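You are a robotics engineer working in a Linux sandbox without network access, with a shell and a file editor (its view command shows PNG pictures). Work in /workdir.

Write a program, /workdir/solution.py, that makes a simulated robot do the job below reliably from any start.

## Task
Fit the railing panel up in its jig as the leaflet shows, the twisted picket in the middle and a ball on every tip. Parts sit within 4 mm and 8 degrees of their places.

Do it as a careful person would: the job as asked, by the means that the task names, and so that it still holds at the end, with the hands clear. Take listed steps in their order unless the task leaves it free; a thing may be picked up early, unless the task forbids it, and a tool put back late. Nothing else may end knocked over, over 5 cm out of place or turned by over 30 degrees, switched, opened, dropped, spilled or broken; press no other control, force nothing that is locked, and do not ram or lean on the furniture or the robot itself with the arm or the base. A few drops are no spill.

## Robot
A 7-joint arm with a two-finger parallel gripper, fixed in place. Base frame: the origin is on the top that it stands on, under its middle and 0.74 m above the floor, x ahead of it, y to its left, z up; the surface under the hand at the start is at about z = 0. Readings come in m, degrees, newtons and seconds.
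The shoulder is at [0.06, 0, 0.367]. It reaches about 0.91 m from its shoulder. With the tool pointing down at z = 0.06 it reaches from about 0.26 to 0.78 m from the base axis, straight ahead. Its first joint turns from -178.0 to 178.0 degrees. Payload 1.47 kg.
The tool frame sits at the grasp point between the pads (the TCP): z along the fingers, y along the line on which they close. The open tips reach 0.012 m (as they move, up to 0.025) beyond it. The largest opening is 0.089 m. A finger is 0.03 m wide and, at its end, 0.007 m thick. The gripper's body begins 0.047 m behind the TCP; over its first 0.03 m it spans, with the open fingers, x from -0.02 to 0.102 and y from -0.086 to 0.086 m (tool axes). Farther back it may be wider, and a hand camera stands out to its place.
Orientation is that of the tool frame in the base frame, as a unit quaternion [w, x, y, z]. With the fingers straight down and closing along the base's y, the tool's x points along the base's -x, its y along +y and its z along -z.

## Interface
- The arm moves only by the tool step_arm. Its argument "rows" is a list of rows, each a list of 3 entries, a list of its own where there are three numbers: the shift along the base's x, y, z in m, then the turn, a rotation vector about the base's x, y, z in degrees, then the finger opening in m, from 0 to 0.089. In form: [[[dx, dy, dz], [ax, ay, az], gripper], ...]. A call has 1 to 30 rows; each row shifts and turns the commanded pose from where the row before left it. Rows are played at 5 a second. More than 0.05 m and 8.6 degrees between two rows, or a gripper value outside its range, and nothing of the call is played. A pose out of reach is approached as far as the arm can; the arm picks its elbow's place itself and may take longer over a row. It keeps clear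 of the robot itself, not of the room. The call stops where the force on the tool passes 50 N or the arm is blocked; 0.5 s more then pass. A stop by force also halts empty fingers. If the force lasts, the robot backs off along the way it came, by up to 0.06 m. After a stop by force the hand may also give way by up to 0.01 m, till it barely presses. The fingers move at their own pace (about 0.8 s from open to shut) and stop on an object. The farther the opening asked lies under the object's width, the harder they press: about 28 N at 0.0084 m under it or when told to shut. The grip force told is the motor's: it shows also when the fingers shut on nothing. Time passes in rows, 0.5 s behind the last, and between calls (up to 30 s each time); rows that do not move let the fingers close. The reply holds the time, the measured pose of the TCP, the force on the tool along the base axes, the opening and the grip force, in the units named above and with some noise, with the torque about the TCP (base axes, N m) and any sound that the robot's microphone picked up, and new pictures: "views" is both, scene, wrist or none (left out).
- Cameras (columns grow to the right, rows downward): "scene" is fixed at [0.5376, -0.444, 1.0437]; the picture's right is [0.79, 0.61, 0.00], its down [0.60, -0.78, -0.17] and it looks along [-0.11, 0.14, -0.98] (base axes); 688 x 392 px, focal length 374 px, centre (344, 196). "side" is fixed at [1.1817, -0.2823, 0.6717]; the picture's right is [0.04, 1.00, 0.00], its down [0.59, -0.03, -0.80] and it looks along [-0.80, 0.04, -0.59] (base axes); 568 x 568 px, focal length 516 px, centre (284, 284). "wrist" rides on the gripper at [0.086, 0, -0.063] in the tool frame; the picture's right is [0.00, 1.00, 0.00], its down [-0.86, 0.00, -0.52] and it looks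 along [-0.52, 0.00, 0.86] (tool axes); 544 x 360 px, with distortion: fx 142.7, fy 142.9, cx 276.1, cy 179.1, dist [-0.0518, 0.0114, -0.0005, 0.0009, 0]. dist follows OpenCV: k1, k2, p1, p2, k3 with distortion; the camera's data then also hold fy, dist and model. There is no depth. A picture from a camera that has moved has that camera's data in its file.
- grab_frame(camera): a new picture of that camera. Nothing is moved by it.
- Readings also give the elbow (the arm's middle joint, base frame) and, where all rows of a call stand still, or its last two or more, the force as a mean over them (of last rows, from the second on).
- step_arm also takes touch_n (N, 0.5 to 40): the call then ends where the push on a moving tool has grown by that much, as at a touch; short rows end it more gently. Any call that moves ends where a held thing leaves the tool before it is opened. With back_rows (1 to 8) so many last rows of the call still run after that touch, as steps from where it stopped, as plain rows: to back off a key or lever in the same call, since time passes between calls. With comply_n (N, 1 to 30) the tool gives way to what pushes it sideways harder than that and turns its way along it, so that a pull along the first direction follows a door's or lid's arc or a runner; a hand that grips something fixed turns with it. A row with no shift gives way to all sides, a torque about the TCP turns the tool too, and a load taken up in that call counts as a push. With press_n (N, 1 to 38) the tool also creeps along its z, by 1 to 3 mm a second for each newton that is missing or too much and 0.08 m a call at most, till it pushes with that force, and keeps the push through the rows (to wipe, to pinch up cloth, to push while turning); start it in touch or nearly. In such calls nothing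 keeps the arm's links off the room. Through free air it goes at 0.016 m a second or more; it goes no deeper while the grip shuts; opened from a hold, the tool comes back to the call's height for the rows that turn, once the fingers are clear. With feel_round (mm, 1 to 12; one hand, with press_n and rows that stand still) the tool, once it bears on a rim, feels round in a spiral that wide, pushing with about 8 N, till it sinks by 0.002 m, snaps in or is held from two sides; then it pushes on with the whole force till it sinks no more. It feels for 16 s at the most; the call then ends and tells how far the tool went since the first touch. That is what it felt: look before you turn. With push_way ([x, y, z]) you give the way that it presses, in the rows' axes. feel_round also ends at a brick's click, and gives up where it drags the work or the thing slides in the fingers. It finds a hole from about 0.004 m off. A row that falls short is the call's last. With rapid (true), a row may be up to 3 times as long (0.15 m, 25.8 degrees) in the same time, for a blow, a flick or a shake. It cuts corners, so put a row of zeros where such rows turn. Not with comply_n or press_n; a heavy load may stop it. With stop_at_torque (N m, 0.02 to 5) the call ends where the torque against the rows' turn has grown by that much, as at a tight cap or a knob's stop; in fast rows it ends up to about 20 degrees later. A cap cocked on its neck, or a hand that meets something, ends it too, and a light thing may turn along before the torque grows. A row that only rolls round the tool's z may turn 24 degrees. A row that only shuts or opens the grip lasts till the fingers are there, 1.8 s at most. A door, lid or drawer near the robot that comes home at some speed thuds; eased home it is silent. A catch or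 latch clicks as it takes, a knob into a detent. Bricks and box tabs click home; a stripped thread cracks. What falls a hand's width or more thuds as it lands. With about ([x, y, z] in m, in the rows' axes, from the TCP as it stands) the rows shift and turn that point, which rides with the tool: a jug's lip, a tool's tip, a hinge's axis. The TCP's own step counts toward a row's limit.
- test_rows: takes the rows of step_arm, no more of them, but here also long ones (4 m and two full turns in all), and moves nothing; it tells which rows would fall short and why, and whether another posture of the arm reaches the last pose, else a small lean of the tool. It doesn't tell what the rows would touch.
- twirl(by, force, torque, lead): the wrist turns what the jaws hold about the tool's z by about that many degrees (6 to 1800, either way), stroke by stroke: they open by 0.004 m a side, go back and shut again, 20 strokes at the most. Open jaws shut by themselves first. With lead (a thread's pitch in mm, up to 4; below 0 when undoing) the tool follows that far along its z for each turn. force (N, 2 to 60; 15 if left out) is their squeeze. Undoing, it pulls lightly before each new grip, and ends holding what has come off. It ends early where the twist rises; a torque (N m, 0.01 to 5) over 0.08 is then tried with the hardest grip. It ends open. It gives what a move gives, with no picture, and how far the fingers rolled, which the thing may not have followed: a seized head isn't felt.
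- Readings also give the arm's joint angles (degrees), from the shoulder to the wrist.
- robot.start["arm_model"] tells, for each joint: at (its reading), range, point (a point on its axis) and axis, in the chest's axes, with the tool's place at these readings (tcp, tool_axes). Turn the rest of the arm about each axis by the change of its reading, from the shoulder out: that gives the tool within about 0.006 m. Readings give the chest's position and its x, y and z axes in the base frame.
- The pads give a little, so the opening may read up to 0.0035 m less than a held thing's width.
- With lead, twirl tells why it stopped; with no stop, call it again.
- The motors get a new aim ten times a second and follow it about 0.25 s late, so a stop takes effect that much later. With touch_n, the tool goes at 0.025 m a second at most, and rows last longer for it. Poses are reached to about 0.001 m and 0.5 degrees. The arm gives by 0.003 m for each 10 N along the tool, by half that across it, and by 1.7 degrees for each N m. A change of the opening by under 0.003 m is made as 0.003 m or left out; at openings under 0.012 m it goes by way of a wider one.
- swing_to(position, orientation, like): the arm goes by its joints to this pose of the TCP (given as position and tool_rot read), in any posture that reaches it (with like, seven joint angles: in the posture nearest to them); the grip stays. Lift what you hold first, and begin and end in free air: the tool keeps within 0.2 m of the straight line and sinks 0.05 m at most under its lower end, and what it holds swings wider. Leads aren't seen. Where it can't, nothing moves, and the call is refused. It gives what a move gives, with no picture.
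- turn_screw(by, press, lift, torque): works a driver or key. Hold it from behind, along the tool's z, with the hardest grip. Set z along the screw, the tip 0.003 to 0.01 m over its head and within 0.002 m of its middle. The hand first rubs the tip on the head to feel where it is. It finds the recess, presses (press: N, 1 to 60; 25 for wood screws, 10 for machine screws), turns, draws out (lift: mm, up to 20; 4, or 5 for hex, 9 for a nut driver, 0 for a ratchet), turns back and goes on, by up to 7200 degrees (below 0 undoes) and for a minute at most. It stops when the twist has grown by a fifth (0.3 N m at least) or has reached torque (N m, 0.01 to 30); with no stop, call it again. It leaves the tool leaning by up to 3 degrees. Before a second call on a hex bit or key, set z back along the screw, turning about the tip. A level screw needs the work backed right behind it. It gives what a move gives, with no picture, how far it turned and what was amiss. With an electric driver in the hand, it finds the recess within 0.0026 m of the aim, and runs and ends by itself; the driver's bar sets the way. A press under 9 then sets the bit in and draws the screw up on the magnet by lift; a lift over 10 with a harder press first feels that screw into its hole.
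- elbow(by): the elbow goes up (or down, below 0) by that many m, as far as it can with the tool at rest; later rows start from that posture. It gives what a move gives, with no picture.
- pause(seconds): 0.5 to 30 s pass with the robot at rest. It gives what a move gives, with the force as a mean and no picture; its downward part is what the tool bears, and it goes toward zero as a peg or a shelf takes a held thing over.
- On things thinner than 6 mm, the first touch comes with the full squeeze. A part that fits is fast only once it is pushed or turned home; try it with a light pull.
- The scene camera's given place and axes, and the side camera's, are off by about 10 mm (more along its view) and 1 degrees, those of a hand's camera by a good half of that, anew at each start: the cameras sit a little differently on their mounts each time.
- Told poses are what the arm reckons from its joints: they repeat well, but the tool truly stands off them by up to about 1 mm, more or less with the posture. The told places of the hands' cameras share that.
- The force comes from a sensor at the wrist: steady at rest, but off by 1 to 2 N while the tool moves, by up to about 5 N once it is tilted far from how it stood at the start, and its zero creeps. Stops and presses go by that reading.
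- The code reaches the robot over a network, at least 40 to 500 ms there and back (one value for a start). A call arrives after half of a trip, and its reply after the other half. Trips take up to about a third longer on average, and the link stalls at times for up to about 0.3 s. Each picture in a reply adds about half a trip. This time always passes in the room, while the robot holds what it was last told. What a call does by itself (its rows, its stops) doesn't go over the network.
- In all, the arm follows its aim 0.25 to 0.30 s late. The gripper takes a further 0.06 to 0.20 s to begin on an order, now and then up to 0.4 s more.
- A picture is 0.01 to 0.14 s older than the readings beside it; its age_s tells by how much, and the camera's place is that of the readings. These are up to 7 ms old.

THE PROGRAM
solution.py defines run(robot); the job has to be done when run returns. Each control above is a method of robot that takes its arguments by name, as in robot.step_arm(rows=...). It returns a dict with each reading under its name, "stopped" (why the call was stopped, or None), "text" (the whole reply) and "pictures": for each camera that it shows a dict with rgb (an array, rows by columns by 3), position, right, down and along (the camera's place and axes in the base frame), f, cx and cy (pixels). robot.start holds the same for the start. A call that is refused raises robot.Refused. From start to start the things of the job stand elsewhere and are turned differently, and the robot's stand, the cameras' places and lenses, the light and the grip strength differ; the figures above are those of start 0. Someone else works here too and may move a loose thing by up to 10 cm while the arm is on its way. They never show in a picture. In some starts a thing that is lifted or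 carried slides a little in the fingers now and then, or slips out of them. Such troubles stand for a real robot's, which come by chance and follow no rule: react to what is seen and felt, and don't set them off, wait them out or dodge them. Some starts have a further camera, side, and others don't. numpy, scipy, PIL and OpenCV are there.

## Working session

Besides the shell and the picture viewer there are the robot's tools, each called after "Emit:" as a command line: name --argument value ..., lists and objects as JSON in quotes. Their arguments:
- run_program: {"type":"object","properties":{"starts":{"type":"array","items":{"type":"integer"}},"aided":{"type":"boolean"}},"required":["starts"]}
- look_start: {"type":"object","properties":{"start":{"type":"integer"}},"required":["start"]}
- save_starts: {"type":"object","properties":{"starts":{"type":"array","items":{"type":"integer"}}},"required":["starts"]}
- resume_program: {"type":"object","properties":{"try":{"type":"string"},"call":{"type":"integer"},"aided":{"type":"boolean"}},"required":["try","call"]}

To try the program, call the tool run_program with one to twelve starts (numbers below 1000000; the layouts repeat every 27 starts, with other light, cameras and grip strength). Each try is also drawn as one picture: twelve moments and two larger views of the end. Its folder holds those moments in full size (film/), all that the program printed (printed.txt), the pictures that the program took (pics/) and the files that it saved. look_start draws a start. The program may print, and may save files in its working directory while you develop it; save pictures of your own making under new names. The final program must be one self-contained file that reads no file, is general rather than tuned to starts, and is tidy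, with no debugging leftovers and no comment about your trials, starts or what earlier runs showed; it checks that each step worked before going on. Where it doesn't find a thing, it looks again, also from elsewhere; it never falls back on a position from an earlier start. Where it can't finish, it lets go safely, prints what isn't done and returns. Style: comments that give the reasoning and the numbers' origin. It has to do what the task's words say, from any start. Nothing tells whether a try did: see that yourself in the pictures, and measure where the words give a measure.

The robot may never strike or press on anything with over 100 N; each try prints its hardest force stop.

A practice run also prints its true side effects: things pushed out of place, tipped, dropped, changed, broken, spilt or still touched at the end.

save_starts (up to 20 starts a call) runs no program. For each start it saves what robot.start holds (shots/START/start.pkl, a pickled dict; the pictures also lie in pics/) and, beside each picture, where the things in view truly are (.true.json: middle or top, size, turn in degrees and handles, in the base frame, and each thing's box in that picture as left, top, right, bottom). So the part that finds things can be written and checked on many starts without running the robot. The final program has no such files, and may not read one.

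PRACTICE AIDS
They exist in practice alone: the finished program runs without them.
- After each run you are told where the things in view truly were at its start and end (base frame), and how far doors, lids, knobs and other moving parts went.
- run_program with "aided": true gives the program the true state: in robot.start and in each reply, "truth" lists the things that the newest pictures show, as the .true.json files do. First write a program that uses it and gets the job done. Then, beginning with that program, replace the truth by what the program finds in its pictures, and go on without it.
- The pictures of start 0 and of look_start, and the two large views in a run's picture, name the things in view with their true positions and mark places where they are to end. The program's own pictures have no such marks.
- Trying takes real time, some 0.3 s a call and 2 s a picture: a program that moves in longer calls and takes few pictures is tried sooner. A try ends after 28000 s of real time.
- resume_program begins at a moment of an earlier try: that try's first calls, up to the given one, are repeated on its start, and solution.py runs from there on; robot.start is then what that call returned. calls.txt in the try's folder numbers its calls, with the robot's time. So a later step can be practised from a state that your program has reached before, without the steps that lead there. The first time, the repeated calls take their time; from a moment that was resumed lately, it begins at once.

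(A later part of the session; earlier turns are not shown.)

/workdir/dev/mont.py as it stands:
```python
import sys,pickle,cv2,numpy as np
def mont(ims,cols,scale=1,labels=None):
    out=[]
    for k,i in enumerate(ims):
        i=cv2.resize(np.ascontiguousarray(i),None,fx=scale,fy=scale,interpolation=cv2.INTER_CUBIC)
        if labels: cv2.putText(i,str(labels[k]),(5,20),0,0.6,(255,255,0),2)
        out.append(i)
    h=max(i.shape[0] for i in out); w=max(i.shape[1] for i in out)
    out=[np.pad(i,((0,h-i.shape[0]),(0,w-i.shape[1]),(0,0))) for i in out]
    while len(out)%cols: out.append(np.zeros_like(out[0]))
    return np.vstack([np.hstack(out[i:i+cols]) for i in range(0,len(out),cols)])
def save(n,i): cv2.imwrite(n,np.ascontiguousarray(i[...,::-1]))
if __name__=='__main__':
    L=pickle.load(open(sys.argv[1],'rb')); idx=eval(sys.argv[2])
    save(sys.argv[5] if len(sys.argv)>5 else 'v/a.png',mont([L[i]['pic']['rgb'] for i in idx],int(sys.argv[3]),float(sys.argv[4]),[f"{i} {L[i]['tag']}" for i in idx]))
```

View /workdir/v/a.png

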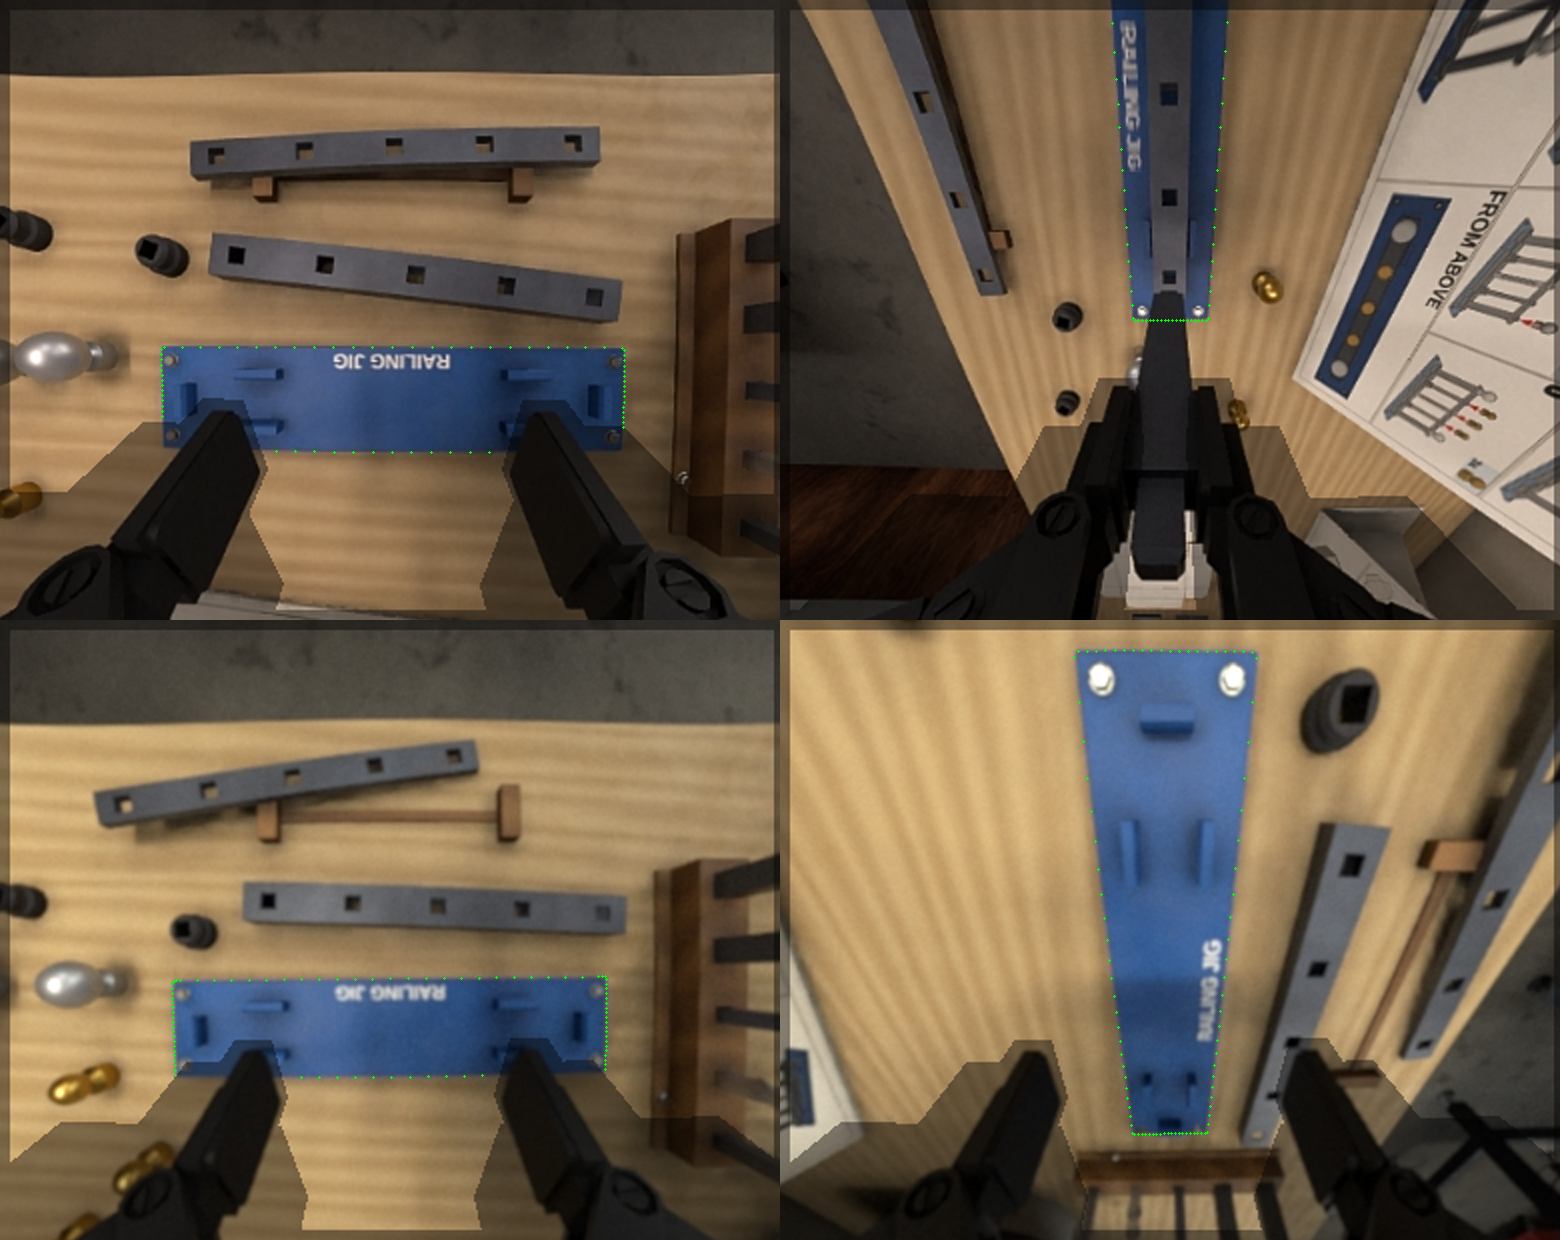

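```bash
cd /workdir; ls; ls dev dev/src; cat dev/src/10_head.py dev/src/15_parts.py dev/src/20_arm.py
```

```text
__pycache__
dev
pics
runs
shots
solution.py
start0
v
dev:
ba1.pkl
ba1.py
ba2.pkl
ba2.py
base.py
col.py
collect.py
eng.py
f1.py
f2.py
fk.py
gfit.py
lay.py
lib.py
mont.py
src
t1.py
vis0.py

dev/src:
10_head.py
15_parts.py
20_arm.py
30_vision.py
"""Fit up the railing panel in its jig, in the order of the leaflet."""

from collections import namedtuple
from functools import cached_property
from itertools import product

import cv2
import numpy as np
from scipy.ndimage import gaussian_filter1d
from scipy.spatial.transform import Rotation

MM = 0.001
EX, EY, EZ = np.eye(3)


def unit(v):
    return v / np.linalg.norm(v, axis=-1, keepdims=True)


def turn(axis, degrees):
    return Rotation.from_rotvec(np.radians(degrees) * np.asarray(axis, float)).as_matrix()


def rotvec(R):
    """The rotation vector of a matrix, in degrees."""
    return Rotation.from_matrix(R).as_rotvec(degrees=True)


def heading(v):
    return np.degrees(np.arctan2(v[1], v[0]))


def wrap(angle, period=360.0):
    return (angle + period / 2) % period - period / 2


class Pose:
    """A rigid placement: a rotation R, then a shift p."""

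    def __init__(self, p=(0, 0, 0), R=np.eye(3)):
        self.p, self.R = np.array(p, float), np.array(R, float)

    def __matmul__(self, other):
        return Pose(self.p + self.R @ other.p, self.R @ other.R)

    def __call__(self, points):
        return self.p + np.asarray(points, float) @ self.R.T

    def inv(self):
        return Pose(-self.p @ self.R, self.R.T)

    def moved(self, shift):
        return Pose(self.p + shift, self.R)

    def at(self, z):
        return Pose([self.p[0], self.p[1], z], self.R)


def hand(yaw, lean=0.0):
    """Tool axes for fingers that point down, with the camera facing the heading `yaw`.

    A positive lean swings the finger tips towards the camera's side, which raises the camera.
    """
    return turn(EZ, yaw) @ turn(EY, lean) @ np.diag([-1.0, 1.0, -1.0])


class Mishap(Exception):
    """A step did not work out; the caller looks again and decides how to go on."""


# --------------------------------------------------------------------------------------------
# The parts. Sizes in mm, measured in close pictures and by the grip.
# --------------------------------------------------------------------------------------------

Solid = namedtuple("Solid", "shape middle half")  # shape: box, rod (along z), ball or hole
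Kind = namedtuple("Kind", "name colour width solids")


def solid(shape, half_x, half_y, bottom, top, x=0.0):
    return Solid(shape, np.array([x, 0, (bottom + top) / 2]) * MM,
                 np.array([half_x, half_y, (top - bottom) / 2]) * MM)


def rail_kind(name, width, height):
    holes = [solid("hole", 6, 6, height / 2 - 2, height / 2, x=65 * i) for i in range(-2, 3)]
    return Kind(name, "steel", width * MM,
                [solid("box", 150, width / 2, -height / 2, height / 2)] + holes)


def bar_kind(name, width, *waist):
    # Both ends taper from 12 to 7 mm square over their last 4 mm.
    return Kind(name, "iron", width * MM,
                [solid("box", 6, 6, -86, 86), solid("box", 3.5, 3.5, -90, 90), *waist])


def ball_kind(name, colour, radius, centre):
    return Kind(name, colour, 2 * radius * MM,
                [solid("ball", radius, radius, centre - radius, centre + radius),
                 solid("rod", 12, 12, 0, 12), solid("rod", 8.5, 8.5, 12, 20)])


# Rails lie along their x and bars along their z, both about their middles.
# Shoes and balls have their origin in the middle of the face that they stand on.
JIG = Kind("jig", "blue", 0.08, [solid("box", 180, 40, 0, 7)])
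TUBE = rail_kind("tube rail", 30, 20)
FLAT = rail_kind("flat rail", 25, 8)
POST = bar_kind("end post", 20, solid("box", 10, 10, -70, 70))
PLAIN = bar_kind("plain picket", 12)
TWISTED = bar_kind("twisted picket", 16, solid("rod", 7.5, 7.5, -58, 58))
SHOE = Kind("shoe", "black", 0.029, [solid("rod", 14.5, 14.5, 0, 9.5),
                                     solid("rod", 11.5, 11.5, 13, 22), solid("rod", 10, 10, 9, 23)])
LARGE = ball_kind("large ball", "silver", 18, 34)
SMALL = ball_kind("small ball", "gold", 12, 29)
BARS = (POST, PLAIN, TWISTED)

PITCH = 65 * MM  # from hole to hole
# Heights over the table in the finished panel.
JIG_TOP, TUBE_TOP, SHOULDER, FLAT_TOP, TIP = 0.008, 0.028, 0.168, 0.176, 0.188


class Thing:
    """A part at a pose in the base frame."""

    def __init__(self, kind, pose, score=1.0):
        self.kind, self.pose, self.score = kind, pose, score

    @property
    def middle(self):
        return self.pose(self.kind.solids[0].middle)

    @property
    def upright(self):
        return self.pose.R[2, 2] > 0.9


def tool_yaw(pose):
    """The `yaw` of hand(), counted so that no move between two poses crosses the wrist's stop.

    The last joint reads about 180 + azimuth - yaw and ends at 175 degrees either way.
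    """
    azimuth = heading(pose.p)
    return azimuth + (heading(pose.R[:, 1]) - 90 - azimuth) % 360


class Arm:
    """Moves in absolute poses, on top of the robot's relative rows."""

    def __init__(self, robot):
        self.robot = robot
        self.read(robot.start)
        self.aim = self.pose
        self.opening = min(self.width, 0.089)

    def read(self, reply):
        w, x, y, z = reply["tool_rot"]
        self.reply = reply
        self.pose = Pose(reply["position"], Rotation.from_quat([x, y, z, w]).as_matrix())
        self.width = reply["grip_width"]
        self.force = np.array(reply["wrist_force"])
        return reply

    def rows_to(self, goal, step, pace):
        start = self.aim
        yaw0, yaw1 = tool_yaw(start), tool_yaw(goal)
        lean0 = turn(EZ, -yaw0) @ start.R
        lean = rotvec(turn(EZ, -yaw1) @ goal.R @ lean0.T)
        count = int(np.ceil(max(np.linalg.norm(goal.p - start.p) / step,
                                (abs(yaw1 - yaw0) + np.linalg.norm(lean)) / pace, 1e-6)))
        axes = [turn(EZ, yaw0 + t * (yaw1 - yaw0)) @ turn(lean, t) @ lean0
                for t in np.linspace(0, 1, count + 1)]
        self.aim = goal
        return [[((goal.p - start.p) / count).tolist(), rotvec(b @ a.T).tolist(), self.opening]
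                for a, b in zip(axes, axes[1:])]

    def go(self, *goals, step=0.035, pace=8.0, rest=0, views="none", **options):
        """Pass through the poses, then stand for `rest` rows. Returns why it stopped, or None."""
        rows = [row for goal in goals for row in self.rows_to(goal, step, pace)]
        rows += [[[0, 0, 0], [0, 0, 0], self.opening]] * rest
        while rows:
            batch, rows = rows[:30], rows[30:]
            self.read(self.robot.step_arm(rows=batch, views="none" if rows else views, **options))
            if self.reply["stopped"] or "press_n" in options:
                self.aim = self.pose
            if self.reply["stopped"]:
                return self.reply["stopped"]
        return None

    def travel(self, *goals, **options):
        """A move through free air: any stop is a mishap."""
        stopped = self.go(*goals, **options)
        if stopped:
            raise Mishap(stopped)

    def settle(self, goal):
        """Reach a pose closely: the joints stick by up to 1 mm, so aim off by what is missing."""
        self.travel(goal, rest=2)
        for _ in range(3):
            miss = (goal.p - self.pose.p) * [1, 1, 0]
            if np.linalg.norm(miss) < 0.5 * MM:
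                break
            self.travel(self.aim.moved(miss), rest=2)

    def feel(self, shift, force, step=2 * MM, **options):
        """Shift the tool until it meets that force. Returns True if it did."""
        return bool(self.go(self.aim.moved(shift), step=step, touch_n=force, **options))

    def jaws(self, opening, **options):
        self.opening = float(np.clip(opening, 0, 0.089))
        self.go(rest=4, **options)
```

```bash
cd /workdir; cat dev/src/30_vision.py; cat dev/lib.py; cat dev/t1.py
```

```text
# --------------------------------------------------------------------------------------------
# Seeing
# --------------------------------------------------------------------------------------------

def ramp(x, zero, one):
    return np.clip((x - zero) / (one - zero), 0, 1)


def blur(image, sigma):
    return cv2.GaussianBlur(image.astype(np.float32), (0, 0), sigma)


def sample(image, uv, how=cv2.INTER_LINEAR):
    """The image at pixel places given as an array of rows by columns by 2."""
    return cv2.remap(image, uv.astype(np.float32), None, how)


def told_pose(picture):
    axes = np.array([picture["right"], picture["down"], picture["along"]]).T
    return Pose(picture["position"], Rotation.from_matrix(axes).as_matrix())


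def tip_reach(opening):
    """How far the finger tips lie beyond the TCP: 24.5 mm shut, 12 mm wide open."""
    return 0.0245 - 1.58 * opening ** 2


class Picture:
    """A picture of any camera, taken at its word."""

    def __init__(self, picture):
        self.data = picture
        self.rgb = blur(picture["rgb"], 0.6)
        self.clear = np.ones(self.rgb.shape[:2], np.float32)

    @property
    def camera(self):
        return told_pose(self.data)

    def pixels(self, points):
        """Points in the camera's frame to pixels."""
        data = self.data
        k1, k2, p1, p2, _ = data.get("dist", [0] * 5)
        depth = np.maximum(points[..., 2], 1e-3)
        x, y = np.clip(points[..., 0] / depth, -3, 3), np.clip(points[..., 1] / depth, -3, 3)
        r2 = x * x + y * y
        k = 1 + k1 * r2 + k2 * r2 * r2
        x, y = x * k + 2 * p1 * x * y + p2 * (r2 + 2 * x * x), y * k + p1 * (r2 + 2 * y * y) + 2 * p2 * x * y
        return np.stack([data["f"] * x + data["cx"], data.get("fy", data["f"]) * y + data["cy"]], -1)

    def project(self, points):
        return self.pixels(self.camera.inv()(points))


class Eye:
    """What is known about the hand's camera: where it sits, and the colour it gives the wood."""

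    def __init__(self, tool, picture):
        self.told = self.mount = tool.inv() @ told_pose(picture)
        self.wood = None


class View(Picture):
    """A picture of the hand's camera."""

    def __init__(self, eye, picture, position, opening):
        super().__init__(picture)
        self.eye = eye
        # The camera's axes are told with one more digit than the tool's.
        self.tool = Pose(position, told_pose(picture).R @ eye.told.R.T)
        # The lens smears beyond 55 degrees off its axis, and the hand hides the foot of the picture.
        self.clear[:5] = self.clear[305:] = self.clear[:, :85] = self.clear[:, 467:] = 0
        inner, tip = opening / 2, tip_reach(opening)
        for side in (-1, 1):
            for box in (((-0.016, 0.016), (inner - 0.001, inner + 0.012), (-0.03, tip + 0.001)),
                        ((-0.018, 0.018), (inner + 0.002, inner + 0.021), (-0.04, 0.0)),
                        ((-0.02, 0.02), (inner * 0.5 + 0.005, inner + 0.04), (-0.07, -0.022))):
                corners = np.array(list(product(*box))) * [1, side, 1]
                uv = self.pixels(eye.mount.inv()(corners))
                cv2.fillConvexPoly(self.clear, cv2.convexHull(uv.round().astype(np.int32)), 0)

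    @property
    def camera(self):
        return self.tool @ self.eye.mount

    @cached_property
    def contrast(self):
        """Brightness and tint against the wood's. Shadows leave no mark in the tint."""
        q = self.rgb / self.eye.wood
        return np.dstack([q.mean(2), 1.5 * (q[..., 2] - q[..., 0])]).astype(np.float32)

    @cached_property
    def colours(self):
        """For each colour, how much each pixel looks like it (0 to 1).

        The hue, log(blue / red) against the wood's, hardly changes with the lighting: gold -0.8,
        brown racks -0.15, wood 0, floor, paper and silver 0.4, steel 0.6 and the jig 1.4.
        """
        q = self.rgb / self.eye.wood
        hue = np.log((q[..., 2] + 0.03) / (q[..., 0] + 0.03))
        light = q[..., 1]
        # The hand shades the table, so brightness is taken against that of the wood nearby.
        wooden = (np.abs(hue) < 0.1) & (light > 0.4)
        light = light * (blur(wooden, 12) + 0.02) / (blur(wooden * light, 12) + 0.02)
        black = ramp(light, 0.55, 0.4) * ramp(hue, -0.3, -0.1) * ramp(hue, 1.0, 0.8)
        grey = ramp(hue, 0.1, 0.25) * ramp(hue, 1.1, 0.9)
        colours = {
            "wood": ramp(np.abs(hue), 0.17, 0.1) * ramp(light, 0.5, 0.65),
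            "brown": ramp(hue, -0.03, -0.1) * ramp(light, 0.9, 0.7),
            "gold": ramp(hue, -0.2, -0.45),
            "silver": grey * ramp(light, 0.45, 0.65),
            "steel": ramp(hue, 0.2, 0.45) * ramp(hue, 1.1, 0.9) * ramp(light, 1.1, 0.9),
            "iron": np.maximum(black, grey * ramp(light, 1.2, 1.0)),
            "black": black,
            "blue": ramp(hue, 0.5, 1.0),
        }
        return {name: image.astype(np.float32) for name, image in colours.items()}


def outline(part, eye):
    """Points along the outline of one solid as seen from `eye`, with their tangents."""
    shape, middle, half = part
    eye = eye - middle
    lines = []

    def straight(centre, axis):
        count = max(2, min(25, int(half[axis] / 0.002)))
        along = np.linspace(-1, 1, count) * (half[axis] - min(0.002, 0.6 * half[axis]))
        lines.append((centre + along[:, None] * np.eye(3)[axis], np.tile(np.eye(3)[axis], (count, 1))))

    angles = np.linspace(0, 2 * np.pi, 36, endpoint=False)[:, None]
    if shape == "ball":
        towards, k = unit(eye), half[0] / np.linalg.norm(eye)
        a = unit(np.cross(towards, [0.1, 0.2, 1]))
        b = np.cross(towards, a)
        ring = a * np.cos(angles) + b * np.sin(angles)
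        lines.append((half[0] * (k * towards + np.sqrt(1 - k * k) * ring), np.cross(towards, ring)))
    elif shape == "rod":
        ring = EX * np.cos(angles) + EY * np.sin(angles)
        facing = ring @ eye > half[0]
        for end in (-1, 1):
            rim = ring[facing != (end * eye[2] > half[2])]
            lines.append((half[0] * rim + end * half[2] * EZ, np.cross(EZ, rim)))
            if facing.any():
                aside = end * np.degrees(np.arccos(half[0] / np.hypot(*eye[:2])))
                straight(half[0] * turn(EZ, heading(eye) + aside) @ EX, 2)
    else:
        for axis, first, second in product(range(3), (-1, 1), (-1, 1)):
            corner = np.roll([0, first, second], axis)
            faces_seen = np.sum(corner * eye > half)
            if (corner[2] == 1 and eye[2] > 0) if shape == "hole" else faces_seen == 1:
                straight(corner * half, axis)
    if not lines:
        return np.zeros((0, 3)), np.zeros((0, 3))
    return middle + np.vstack([p for p, _ in lines]), np.vstack([t for _, t in lines])


def in_line(part, eye, points):
    """Which of the sight lines from `eye` through the points meet the solid."""
    start, way = (eye - part.middle) / part.half, (points - eye) / part.half + 1e-12
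    near, far = np.zeros(len(points)), np.full(len(points), np.inf)
    round_axes = {"rod": 2, "ball": 3}.get(part.shape, 0)
    if round_axes:
        s, w = start[:round_axes], way[:, :round_axes]
        a, b = np.sum(w * w, 1), w @ s
        root = np.sqrt(np.maximum(b * b - a * (s @ s - 1), 0))
        near, far = np.maximum(near, (-b - root) / a), (-b + root) / a
    for axis in range(round_axes, 3):
        t = (np.array([[-1], [1]]) - start[axis]) / way[:, axis]
        near, far = np.maximum(near, t.min(0)), np.minimum(far, t.max(0))
    return near < far


def silhouette(view, kind, seen, others=()):
    """The part's outline in a view: points in its own frame, pixels and outward normals.

    `seen` is its pose in the camera's frame. Stretches in line with other things are left out.
    """
    eye = seen.inv().p
    found = []
    for part in kind.solids:
        points, tangents = outline(part, eye)
        uv = view.pixels(seen(points))
        along = unit(view.pixels(seen(points + 1e-4 * tangents)) - uv + 1e-9)
        normals = along[:, ::-1] * [-1, 1]
        outward = np.sign(np.sum((uv - view.pixels(seen(part.middle))) * normals, 1) + 1e-9)
        normals *= outward[:, None] * (-1 if part.shape == "hole" else 1)
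        keep = seen(points)[:, 2] > 0.02
        for other in kind.solids:
            if other is not part and "hole" not in (other.shape, part.shape):
                keep &= ~in_line(other, eye, points)
        found.append(np.hstack([points, uv, normals])[keep])
    found = np.vstack(found)
    for thing in others:
        camera = thing.pose.inv() @ view.camera
        for other in thing.kind.solids:
            found = found[~in_line(other, camera.p, (camera @ seen)(found[:, :3]))]
    if len(found):
        found = found[sample(view.clear, (found[:, 3:5] + 2 * found[:, 5:])[None])[0] > 0.99]
    return found[:, :3], found[:, 3:5], found[:, 5:]


def edges(view, colour, uv, normals, reach):
    """Search along each normal for the step from that colour to another: offsets and weights."""
    steps = np.arange(-reach - 2, reach + 2.01, 0.5)
    at = uv[:, None] + steps[:, None] * normals[:, None]
    along = normals[:, None, ::-1] * [-1, 1]
    profile = sum(sample(view.contrast, at + k * along, cv2.INTER_CUBIC) for k in (-1, 0, 1)) / 3
    slope = np.linalg.norm(gaussian_filter1d(profile, 1.0, axis=1, order=1), axis=2) * 2
    member = sample(view.colours[colour], at)
    change = np.clip(member[:, :-8] - member[:, 8:], 0, 1)
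    before, here, after = slope[:, 3:-5], slope[:, 4:-4], slope[:, 5:-3]
    steps = steps[4:-4]
    # 0.08 per pixel is the slope of a clear edge; the wood's grain gives about 0.02.
    weight = np.minimum(here / 0.08, 1) * (0.15 + 0.85 * change) * ((here >= before) & (here > after))
    pick = np.arange(len(uv)), np.argmax(weight * np.sqrt(here) * np.exp(-(steps / reach) ** 2), 1)
    bend = np.minimum(before[pick] - 2 * here[pick] + after[pick], -1e-9)
    offsets = steps[pick[1]] + 0.5 * np.clip(0.5 * (before[pick] - after[pick]) / bend, -1, 1)
    return offsets, weight[pick]


def adjust(views, kind, place, spread, reaches, others=()):
    """Fit parameters so that a part's outline meets the edges in the views.

    place(x, view) is the part's pose in that camera's frame; spread[i] is how far x[i] is expected
    to lie from 0. Returns x and the share of the outline that has a fitting edge within a pixel.
    """
    spread = np.asarray(spread, float)
    free = np.flatnonzero(spread)
    x, support = np.zeros(len(spread)), 0.0
    for reach in reaches:
        rows, agreed = [], []
        for view in views:
            points, uv, normals = silhouette(view, kind, place(x, view), others)
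            if len(points) < 4:
                continue
            offsets, weights = edges(view, kind.colour, uv, normals, reach)
            slopes = [np.sum((view.pixels(place(x + 0.01 * spread * (np.arange(len(x)) == i), view)(points))
                              - uv) * normals, 1) / 0.01 for i in free]
            agreed.append((np.abs(offsets) < 1) * np.minimum(2 * weights, 1))
            # Neighbours along an edge err together: a view counts as 20 readings good to 0.3 px.
            rows.append(np.column_stack(slopes + [offsets, weights * min(1, 20 / len(points)) / 0.3 ** 2]))
        if not rows:
            break
        rows = np.vstack(rows)
        J, offsets, weights = rows[:, :-2], rows[:, -2], rows[:, -1]
        step = np.zeros(len(free))
        for scale in np.linspace(reach, max(0.5, reach / 4), 6):
            w = weights / (1 + ((offsets - J @ step) / scale) ** 2)
            step = np.linalg.solve(J.T @ (w[:, None] * J) + np.eye(len(free)),
                                   J.T @ (w * offsets) - x[free] / spread[free])
        x[free] += step * spread[free]
        support = np.concatenate(agreed).mean()
    return x, support


def nudge(pose, x, pivot):
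    """Shift a pose by x[:3] mm and turn it by x[3:] degrees, in the axes of `pivot` and about it."""
    return pivot @ Pose(x[:3] * MM, turn(x[3:6], 1)) @ pivot.inv() @ pose


def refine(views, thing, spread, reaches=(5, 3, 2, 1.5, 1.5), pivot=None, others=()):
    """A thing that stands still, fitted to views. By default it turns about its origin, in base axes."""
    pivot = pivot or Pose(thing.pose.p)
    x, support = adjust(views, thing.kind, lambda x, view: view.camera.inv() @ nudge(thing.pose, x, pivot),
                        spread, reaches, others)
    return Thing(thing.kind, nudge(thing.pose, x, pivot), support)


def refine_held(views, kind, grip, spread, reaches=(4, 3, 2, 1.5, 1.5)):
    """The same for a thing in the hand; `grip` is its pose in the tool's frame."""
    x, support = adjust(views, kind, lambda x, view: view.eye.mount.inv() @ nudge(grip, x, Pose()),
                        spread, reaches)
    return nudge(grip, x, Pose()), support


def calibrate(views, jig):
    """Find the camera's true mount together with the jig, from views with the hand turned many ways.

    The told mount is off by some 6 mm and 0.6 degrees, far more than the holes forgive.
    """
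    eye = views[0].eye

    def poses(x):
        return nudge(eye.mount, x[:6], Pose(eye.mount.p)), nudge(jig, x[6:], Pose(jig.p))

    def place(x, view):
        mount, plate = poses(x)
        return (view.tool @ mount).inv() @ plate

    x, support = adjust(views, JIG, place, [8, 8, 8, 1, 1, 1, 20, 20, 1, 0, 0, 3],
                        (14, 10, 6, 4, 3, 2, 1.5, 1.5))
    eye.mount, jig = poses(x)
    return jig, support


def blue_plates(picture):
    """Blue patches on the table within reach, the most jig-like first: (misfit, pose)."""
    cell = 3 * MM
    line = np.arange(-0.9, 0.9, cell)
    grid = np.dstack([*np.meshgrid(line, line), np.full((len(line),) * 2, JIG_TOP)])
    blue = ((picture.rgb[..., 2] > 1.4 * picture.rgb[..., 0] + 4) * picture.clear).astype(np.float32)
    mask = (sample(blue, picture.project(grid)) > 0.5).astype(np.uint8)
    found = []
    for contour in cv2.findContours(mask, cv2.RETR_EXTERNAL, cv2.CHAIN_APPROX_NONE)[0]:
        centre, sides, angle = cv2.minAreaRect(contour)
        centre, (width, length) = line[0] + cell * np.array(centre), np.sort(sides) * cell
        if width > 0.04 and length > 0.1 and 0.25 < np.hypot(*centre) < 0.8:
            # The plate's x is its long side, taken to point away from the robot.
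            yaw = heading(centre) + wrap(angle + 90 * (sides[1] > sides[0]) - heading(centre), 180)
            found.append((abs(length - 0.36) + 4 * abs(width - 0.08), Pose([*centre, 0], turn(EZ, yaw))))
    return sorted(found, key=lambda item: item[0])


def wood_colour(view, jig):
    """The median of the warm pixels round the jig."""
    around = np.dstack([*np.meshgrid(np.linspace(-0.25, 0.25, 50), np.linspace(-0.12, 0.12, 30)),
                        np.zeros((30, 50))])
    rgb = sample(view.rgb, view.project(jig(around))).reshape(-1, 3)
    return np.median(rgb[rgb[:, 2] < 0.8 * rgb[:, 0]], 0)


import glob,pickle,sys,time
sys.path.insert(0,'/workdir/dev')
from mont import mont,save
for f in sorted(glob.glob('/workdir/dev/src/*.py')): exec(compile(open(f).read(),f,'exec'))
np.set_printoptions(suppress=True,linewidth=170,precision=1)
KINDS={'tube':TUBE,'flat':FLAT,'post':POST,'plain':PLAIN,'twisted':TWISTED,'shoe':SHOE,'large':LARGE,'small':SMALL}
def truth(l):
    out=[]
    for t in l['truth']:
        for k,K in KINDS.items():
            if k in t['name']:
                c=np.array(t['centre'],float)
                if K in(SHOE,LARGE,SMALL) and t['tilt']<20: c[2]-=t['size'][2]/2
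                th=Thing(K,Pose(c,turn(EZ,t['yaw']))); th.t=t; out.append(th)
    return out
def loadrun(run,cal=True):
    L=pickle.load(open(f'/workdir/runs/{run}/log.pkl','rb')); eye=Eye(Pose(L[0]['p'],L[0]['R']),L[0]['pic'])
    mk=lambda l: View(eye,l['pic'],l['p'],l['g'])
    v=mk(L[0]); jig=blue_plates(v)[0][1]; eye.wood=wood_colour(v,jig); j0=jig
    if cal: jig,s=calibrate([mk(l) for l in L if l['tag'] in('survey','cal')][:11],jig); print(run,'jig',j0.p*1000,jig.p*1000,'%.2f'%heading(jig.R[:,0]),'mount',(eye.mount.p-eye.told.p)*1000,rotvec(eye.mount.R@eye.told.R.T)*10,'sup %.2f'%s)
    return L,mk,eye,jig
def draw(v,things,sc=3,held=False,box=None,r=2):
    im=cv2.resize(np.clip(v.data['rgb']*(170/v.eye.wood.max())*(0.6+0.4*v.clear[...,None]),0,255).astype(np.uint8),None,fx=sc,fy=sc,interpolation=cv2.INTER_CUBIC); al=[]
    for t in things:
        P,uv,n=silhouette(v,t.kind,(v.eye.mount if held else v.camera).inv()@t.pose); al.append(uv)
        for a in uv: cv2.circle(im,tuple(((a+.5)*sc-.5).round().astype(int)),1,(0,255,0),-1)
    if box=='auto':
        c=np.clip(v.pixels((v.eye.mount if held else v.camera).inv()(things[0].middle)),40,[500,320]).astype(int); box=(c[0]-40,c[1]-40,c[0]+40,c[1]+40)
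    return im[box[1]*sc:box[3]*sc,box[0]*sc:box[2]*sc] if box else im
RUNS=['018_start1','018_start9','021_start20','021_start12','021_start5','021_start23']
from lib import *
for s in range(27):
    d=pickle.load(open(f'/workdir/shots/{s}/start.pkl','rb')); o=''
    for c in('scene','side'):
        b=blue_plates(Picture(d['pictures'][c])); o+=' '.join('%.2f (%.0f %.0f %.0f)'%(m,*(p.p[:2]*1000),heading(p.R[:,0])) for m,p in b[:2])+' | '
    if s in(0,3,7,15,22,23,24): print(s,o)
ims=[]
for r in RUNS:
    t=time.time(); L,mk,eye,jig=loadrun(r); print('  %.1f s'%(time.time()-t))
    if r in RUNS[:2]: ims+=[draw(mk(L[i]),[Thing(JIG,jig)],2,box=(80,0,470,310)) for i in(5,len(L)//5 if len(L)>50 else 9)]
save('/workdir/v/a.png',mont(ims,2))
```

```bash
cd /workdir; cat dev/collect.py; cat dev/fk.py; cat dev/mont.py
```

```text
import pickle
np.set_printoptions(suppress=True,linewidth=170,precision=1)
LOG=[]
def run(robot):
    try: job(robot)
    except Mishap as e: print('MISHAP',len(LOG),e)
    finally: pickle.dump(LOG,open('log.pkl','wb'))
def job(robot):
    a=Arm(robot); T={}
    rd=a.read
    def read(r):
        for l in r['text'].split('\n'):
            if ':' not in l or 'sound' in l or 'hear' in l: print('TEXT',len(LOG),l)
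        return rd(r)
    a.read=read
    def things(r):
        t=r.get('truth'); return (t['things'] if isinstance(t,dict) else t) or []
    def log(tag):
        r=a.reply; LOG.append(dict(tag=tag,cam='wrist',pic=r['pictures']['wrist'],p=a.pose.p,R=a.pose.R,g=a.width,truth=things(r),q=r['joint angles'],elbow=r['elbow'])); return things(r)
    def look(tag,*g): a.travel(*g,rest=2,views='wrist'); return log(tag)
    def P(x,y,z,yaw,lean=0): return Pose([x,y,z],hand(yaw,lean))
    def near(ts,name,p):
        ts=[t for t in ts if name in t['name']]; return min(ts,key=lambda t:np.linalg.norm(np.array(t['centre'])[:2]-p[:2]))
    print('start',a.pose.p*1000,a.reply['joint angles'])
    a.travel(a.pose.at(max(0.42,a.pose.p[2])))
    a.read(robot.swing_to(position=[0.45,-0.3,0.40],orientation=[0,1,0,0],like=[-34,0,0,100,0,70,-34])); a.aim=a.pose; print(a.reply['joint angles'],a.reply['stopped'])
    X,Y=0.43,-0.264; al=[]
    for v in [(0.0,-0.04,0.28,180,20),(0.17,0.08,0.26,180,25),(0.17,-0.12,0.26,180,25),(0.24,0.06,0.27,90,20),(-0.04,0.02,0.28,90,20)]: al+=look('survey',P(X+v[0],Y+v[1],*v[2:]))
    for v in [(0,0.0,0.14,90,30),(0,0.02,0.12,90,0),(0.02,0,0.13,0,0),(0.04,0,0.13,135,0),(0.03,0,0.12,180,0),(0.1,0,0.14,180,30)]: look('cal',P(X+v[0],Y+v[1],*v[2:]))
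    for v in [(-0.2,-0.03,0.26,180,0),(-0.20,-0.06,0.26,135,0),(-0.19,-0.03,0.26,0,0)]: look('rack',P(X+v[0],Y+v[1],*v[2:]))
    def held(tag,name,*g):
        t=near(look(tag,*g),name,a.pose.p); d=a.pose.inv()(t['centre'])
        if tag=='grip': T['d']=d; T['w']=a.width
        elif tag!='in' and (np.linalg.norm(d-T['d'])>0.002 or abs(a.width-T['w'])>0.0006): print('  SLIP',len(LOG)-1,tag,name,T['d']*1000,d*1000,t['yaw'],t['tilt'],'w',a.width); T['d']=d; T['w']=a.width
        return t
    def rail(name,w,zg,ztop,depth,force):
        c=np.array(near(al,name,[0,0])['centre']); yaw=near(al,name,[0,0])['yaw']; a.opening=w+0.012
        a.travel(a.aim.at(0.27)); a.travel(P(c[0],c[1],0.27,180+yaw))
        for z in(0.16,0.08,0.08):
            t=near(look('hover',P(c[0],c[1],z,180+yaw)),name,c); c=np.array(t['centre']); yaw=t['yaw']
        a.settle(P(c[0],c[1],c[2]+0.05,180+yaw)); a.feel([0,0,zg-0.05],5,step=0.004); look('open'); a.jaws(w-0.012); held('grip',name)
        if a.width<w-0.005: raise Mishap('missed')
        a.travel(a.aim.moved([0,0,0.04]),step=0.01); a.travel(a.aim.at(ztop+0.06)); t=held('carry',name,P(X,Y,ztop+0.06,180))
        e=np.array([X,Y,ztop+0.012])-t['centre']; a.settle(a.pose.moved(e)); held('over',name); z=a.pose.p[2]
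        g=a.aim
        for o in [(0,0),(1.2,0),(-1.2,0),(0,1.2),(0,-1.2)]:
            a.settle(g.moved([o[0]*MM,o[1]*MM,0])); a.feel([0,0,-0.045],force); print(name,o,'depth %.1f'%((z-a.pose.p[2])*1000),a.reply['wrist_torque'])
            if z-a.pose.p[2]>depth: break
            a.go(a.aim.at(z))
        if z-a.pose.p[2]<depth: raise Mishap('not in')
        look('in'); a.jaws(w+0.015); look('after',a.aim.moved([0,0,0.08]))
    rail('tube',0.030,0.016,0.034,0.024,8)
    for v in [(0,0.0,0.13,180,0),(0,0.02,0.13,90,0)]: look('tube',P(X+v[0],Y+v[1],*v[2:]))
    for y,x,name,lean in [(-0.374,0.56,'post',0),(-0.324,0.30,'post',0),(-0.174,0.365,'plain',30),(-0.224,0.43,'twisted',17),(-0.274,0.495,'plain',0)]:
        a.opening=0.04; a.travel(a.aim.at(0.26),P(0.30,Y,0.26,0,lean)); t=near(look('hover',P(0.17,y,0.235,0,lean)),name,[0.17,y])
        c=t['centre']; a.settle(P(c[0],c[1],0.2,0,lean)); a.feel([0,0,-0.038],5,step=0.004); look('open'); a.jaws(0); held('grip',name)
        a.travel(a.aim.moved([0,0,0.035]),step=0.01); lane=Y+(0.06 if y>Y else -0.06)
        a.travel(a.aim.at(0.235),P(0.23,lane,0.235,0,lean)); held('carry',name,P(x,lane,0.235,0,lean)); t=held('carry',name,P(x,Y,0.235,0,lean))
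        a.settle(a.pose.moved(np.array([x,Y,0.122])-t['centre'])); held('over',name); z=a.pose.p[2]
        a.feel([0,0,-0.03],8); 
        if z-a.pose.p[2]<0.02: raise Mishap('not in')
        look('in'); a.jaws(0.04); look('after',a.aim.at(0.26))
    def row(tag):
        for v in [(0,0.0,0.25,45,0),(0,0.0,0.25,90,0),(0,0,0.25,135,0),(0.05,-0.05,0.25,180,0)]: look(tag,P(X+v[0],Y+v[1],*v[2:]))
    row('row')
    todo={n:sorted({tuple(t['centre']) for t in al if n in t['name']}) for n in('shoe','large','small')}
    def small(name,x,w,zc):
        c=np.array(todo[name].pop())
        if np.hypot(*c[:2])>0.765: return
        a.opening=w+0.016; a.travel(a.aim.at(0.28))
        def G(z): return P(c[0],c[1],z,180+heading(c),np.clip((np.hypot(*c[:2])-0.74)*270,0,38))
        a.travel(G(0.28))
        for z in(0.16,0.085,0.085): t=near(look('hover',G(z)),name,c); c=np.array(t['centre'])
        lean=np.clip((np.hypot(*c[:2])-0.74)*270,0,38)
        g=G(zc); g=g.moved(-g.R[:,2]*lean*1e-4) if name!='shoe' else G(0.005+0.015*np.sin(np.radians(lean))*0.6).moved(-g.R[:,2]*0.022)
        a.settle(g.moved([0,0,0.04])); a.feel([0,0,-0.04],5,step=0.004); look('open'); a.jaws(w-0.012); held('grip',name)
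        if a.width<w-0.007: raise Mishap('missed')
        a.travel(a.aim.moved([0,0,0.04]),step=0.01); a.travel(a.aim.at(0.28)); t=held('carry',name,P(x,Y,0.28,40,lean))
        a.settle(a.pose.moved(np.array([x,Y,0.192+t['size'][2]/2])-t['centre'])); t=held('over',name); z=a.pose.p[2]-0.004
        a.feel([0,0,-0.014],2); d=[z-a.pose.p[2]]; ab=np.array(t['centre'])-a.pose.p; ab[2]=0
        for k in range(2):
            if d[-1]>0.006: break
            r=a.read(robot.step_arm(rows=[[[0,0,0],[0,0,2],a.opening]]*30,press_n=3,push_way=[0,0,-1],stop_at_torque=0.06,about=ab.tolist())); d.append(z-a.pose.p[2]); ab=turn(EZ,60)@ab
        a.aim=a.pose; pass
        if d[-1]<0.005: raise Mishap('not in')
        a.go(Pose(a.aim.p,turn(EZ,-3)@a.aim.R)); a.feel([0,0,-0.05],4); held('in',name)
        a.jaws(w+0.016); look('after',a.aim.at(0.28))
    small('shoe',0.495,0.029,0); small('shoe',0.365,0.029,0); row('row')
    rail('flat',0.025,0.022,0.186,0.02,8); row('row')
    small('large',0.56,0.036,0.034); small('large',0.30,0.036,0.034)
    for x in(0.365,0.43,0.495): small('small',x,0.024,0.029)
    for v in [(0,0.0,0.29,90,0),(0,-0.02,0.29,90,-25)]: look('end',P(X+v[0],Y+v[1],*v[2:]))
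import numpy as np
from scipy.spatial.transform import Rotation as Rot
def fk(model,q,chest=np.array([0,0,0.367])):
    P=np.array(model['point']+[model['tcp']],float); A=np.array(model['axis'],float); 
    for j in range(7):
        R=Rot.from_rotvec(A[j]/np.linalg.norm(A[j])*np.radians(q[j]-model['at'][j])).as_matrix()
        P[j+1:]=P[j]+(P[j+1:]-P[j])@R.T; A[j+1:]=A[j+1:]@R.T
    return P+chest,A
import sys,pickle,cv2,numpy as np
def mont(ims,cols,scale=1,labels=None):
    out=[]
    for k,i in enumerate(ims):
        i=cv2.resize(np.ascontiguousarray(i),None,fx=scale,fy=scale,interpolation=cv2.INTER_CUBIC)
        if labels: cv2.putText(i,str(labels[k]),(5,20),0,0.6,(255,255,0),2)
        out.append(i)
    h=max(i.shape[0] for i in out); w=max(i.shape[1] for i in out)
    out=[np.pad(i,((0,h-i.shape[0]),(0,w-i.shape[1]),(0,0))) for i in out]
    while len(out)%cols: out.append(np.zeros_like(out[0]))
    return np.vstack([np.hstack(out[i:i+cols]) for i in range(0,len(out),cols)])
def save(n,i): cv2.imwrite(n,np.ascontiguousarray(i[...,::-1]))
if __name__=='__main__':
    L=pickle.load(open(sys.argv[1],'rb')); idx=eval(sys.argv[2])
    save(sys.argv[5] if len(sys.argv)>5 else 'v/a.png',mont([L[i]['pic']['rgb'] for i in idx],int(sys.argv[3]),float(sys.argv[4]),[f"{i} {L[i]['tag']}" for i in idx]))
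```

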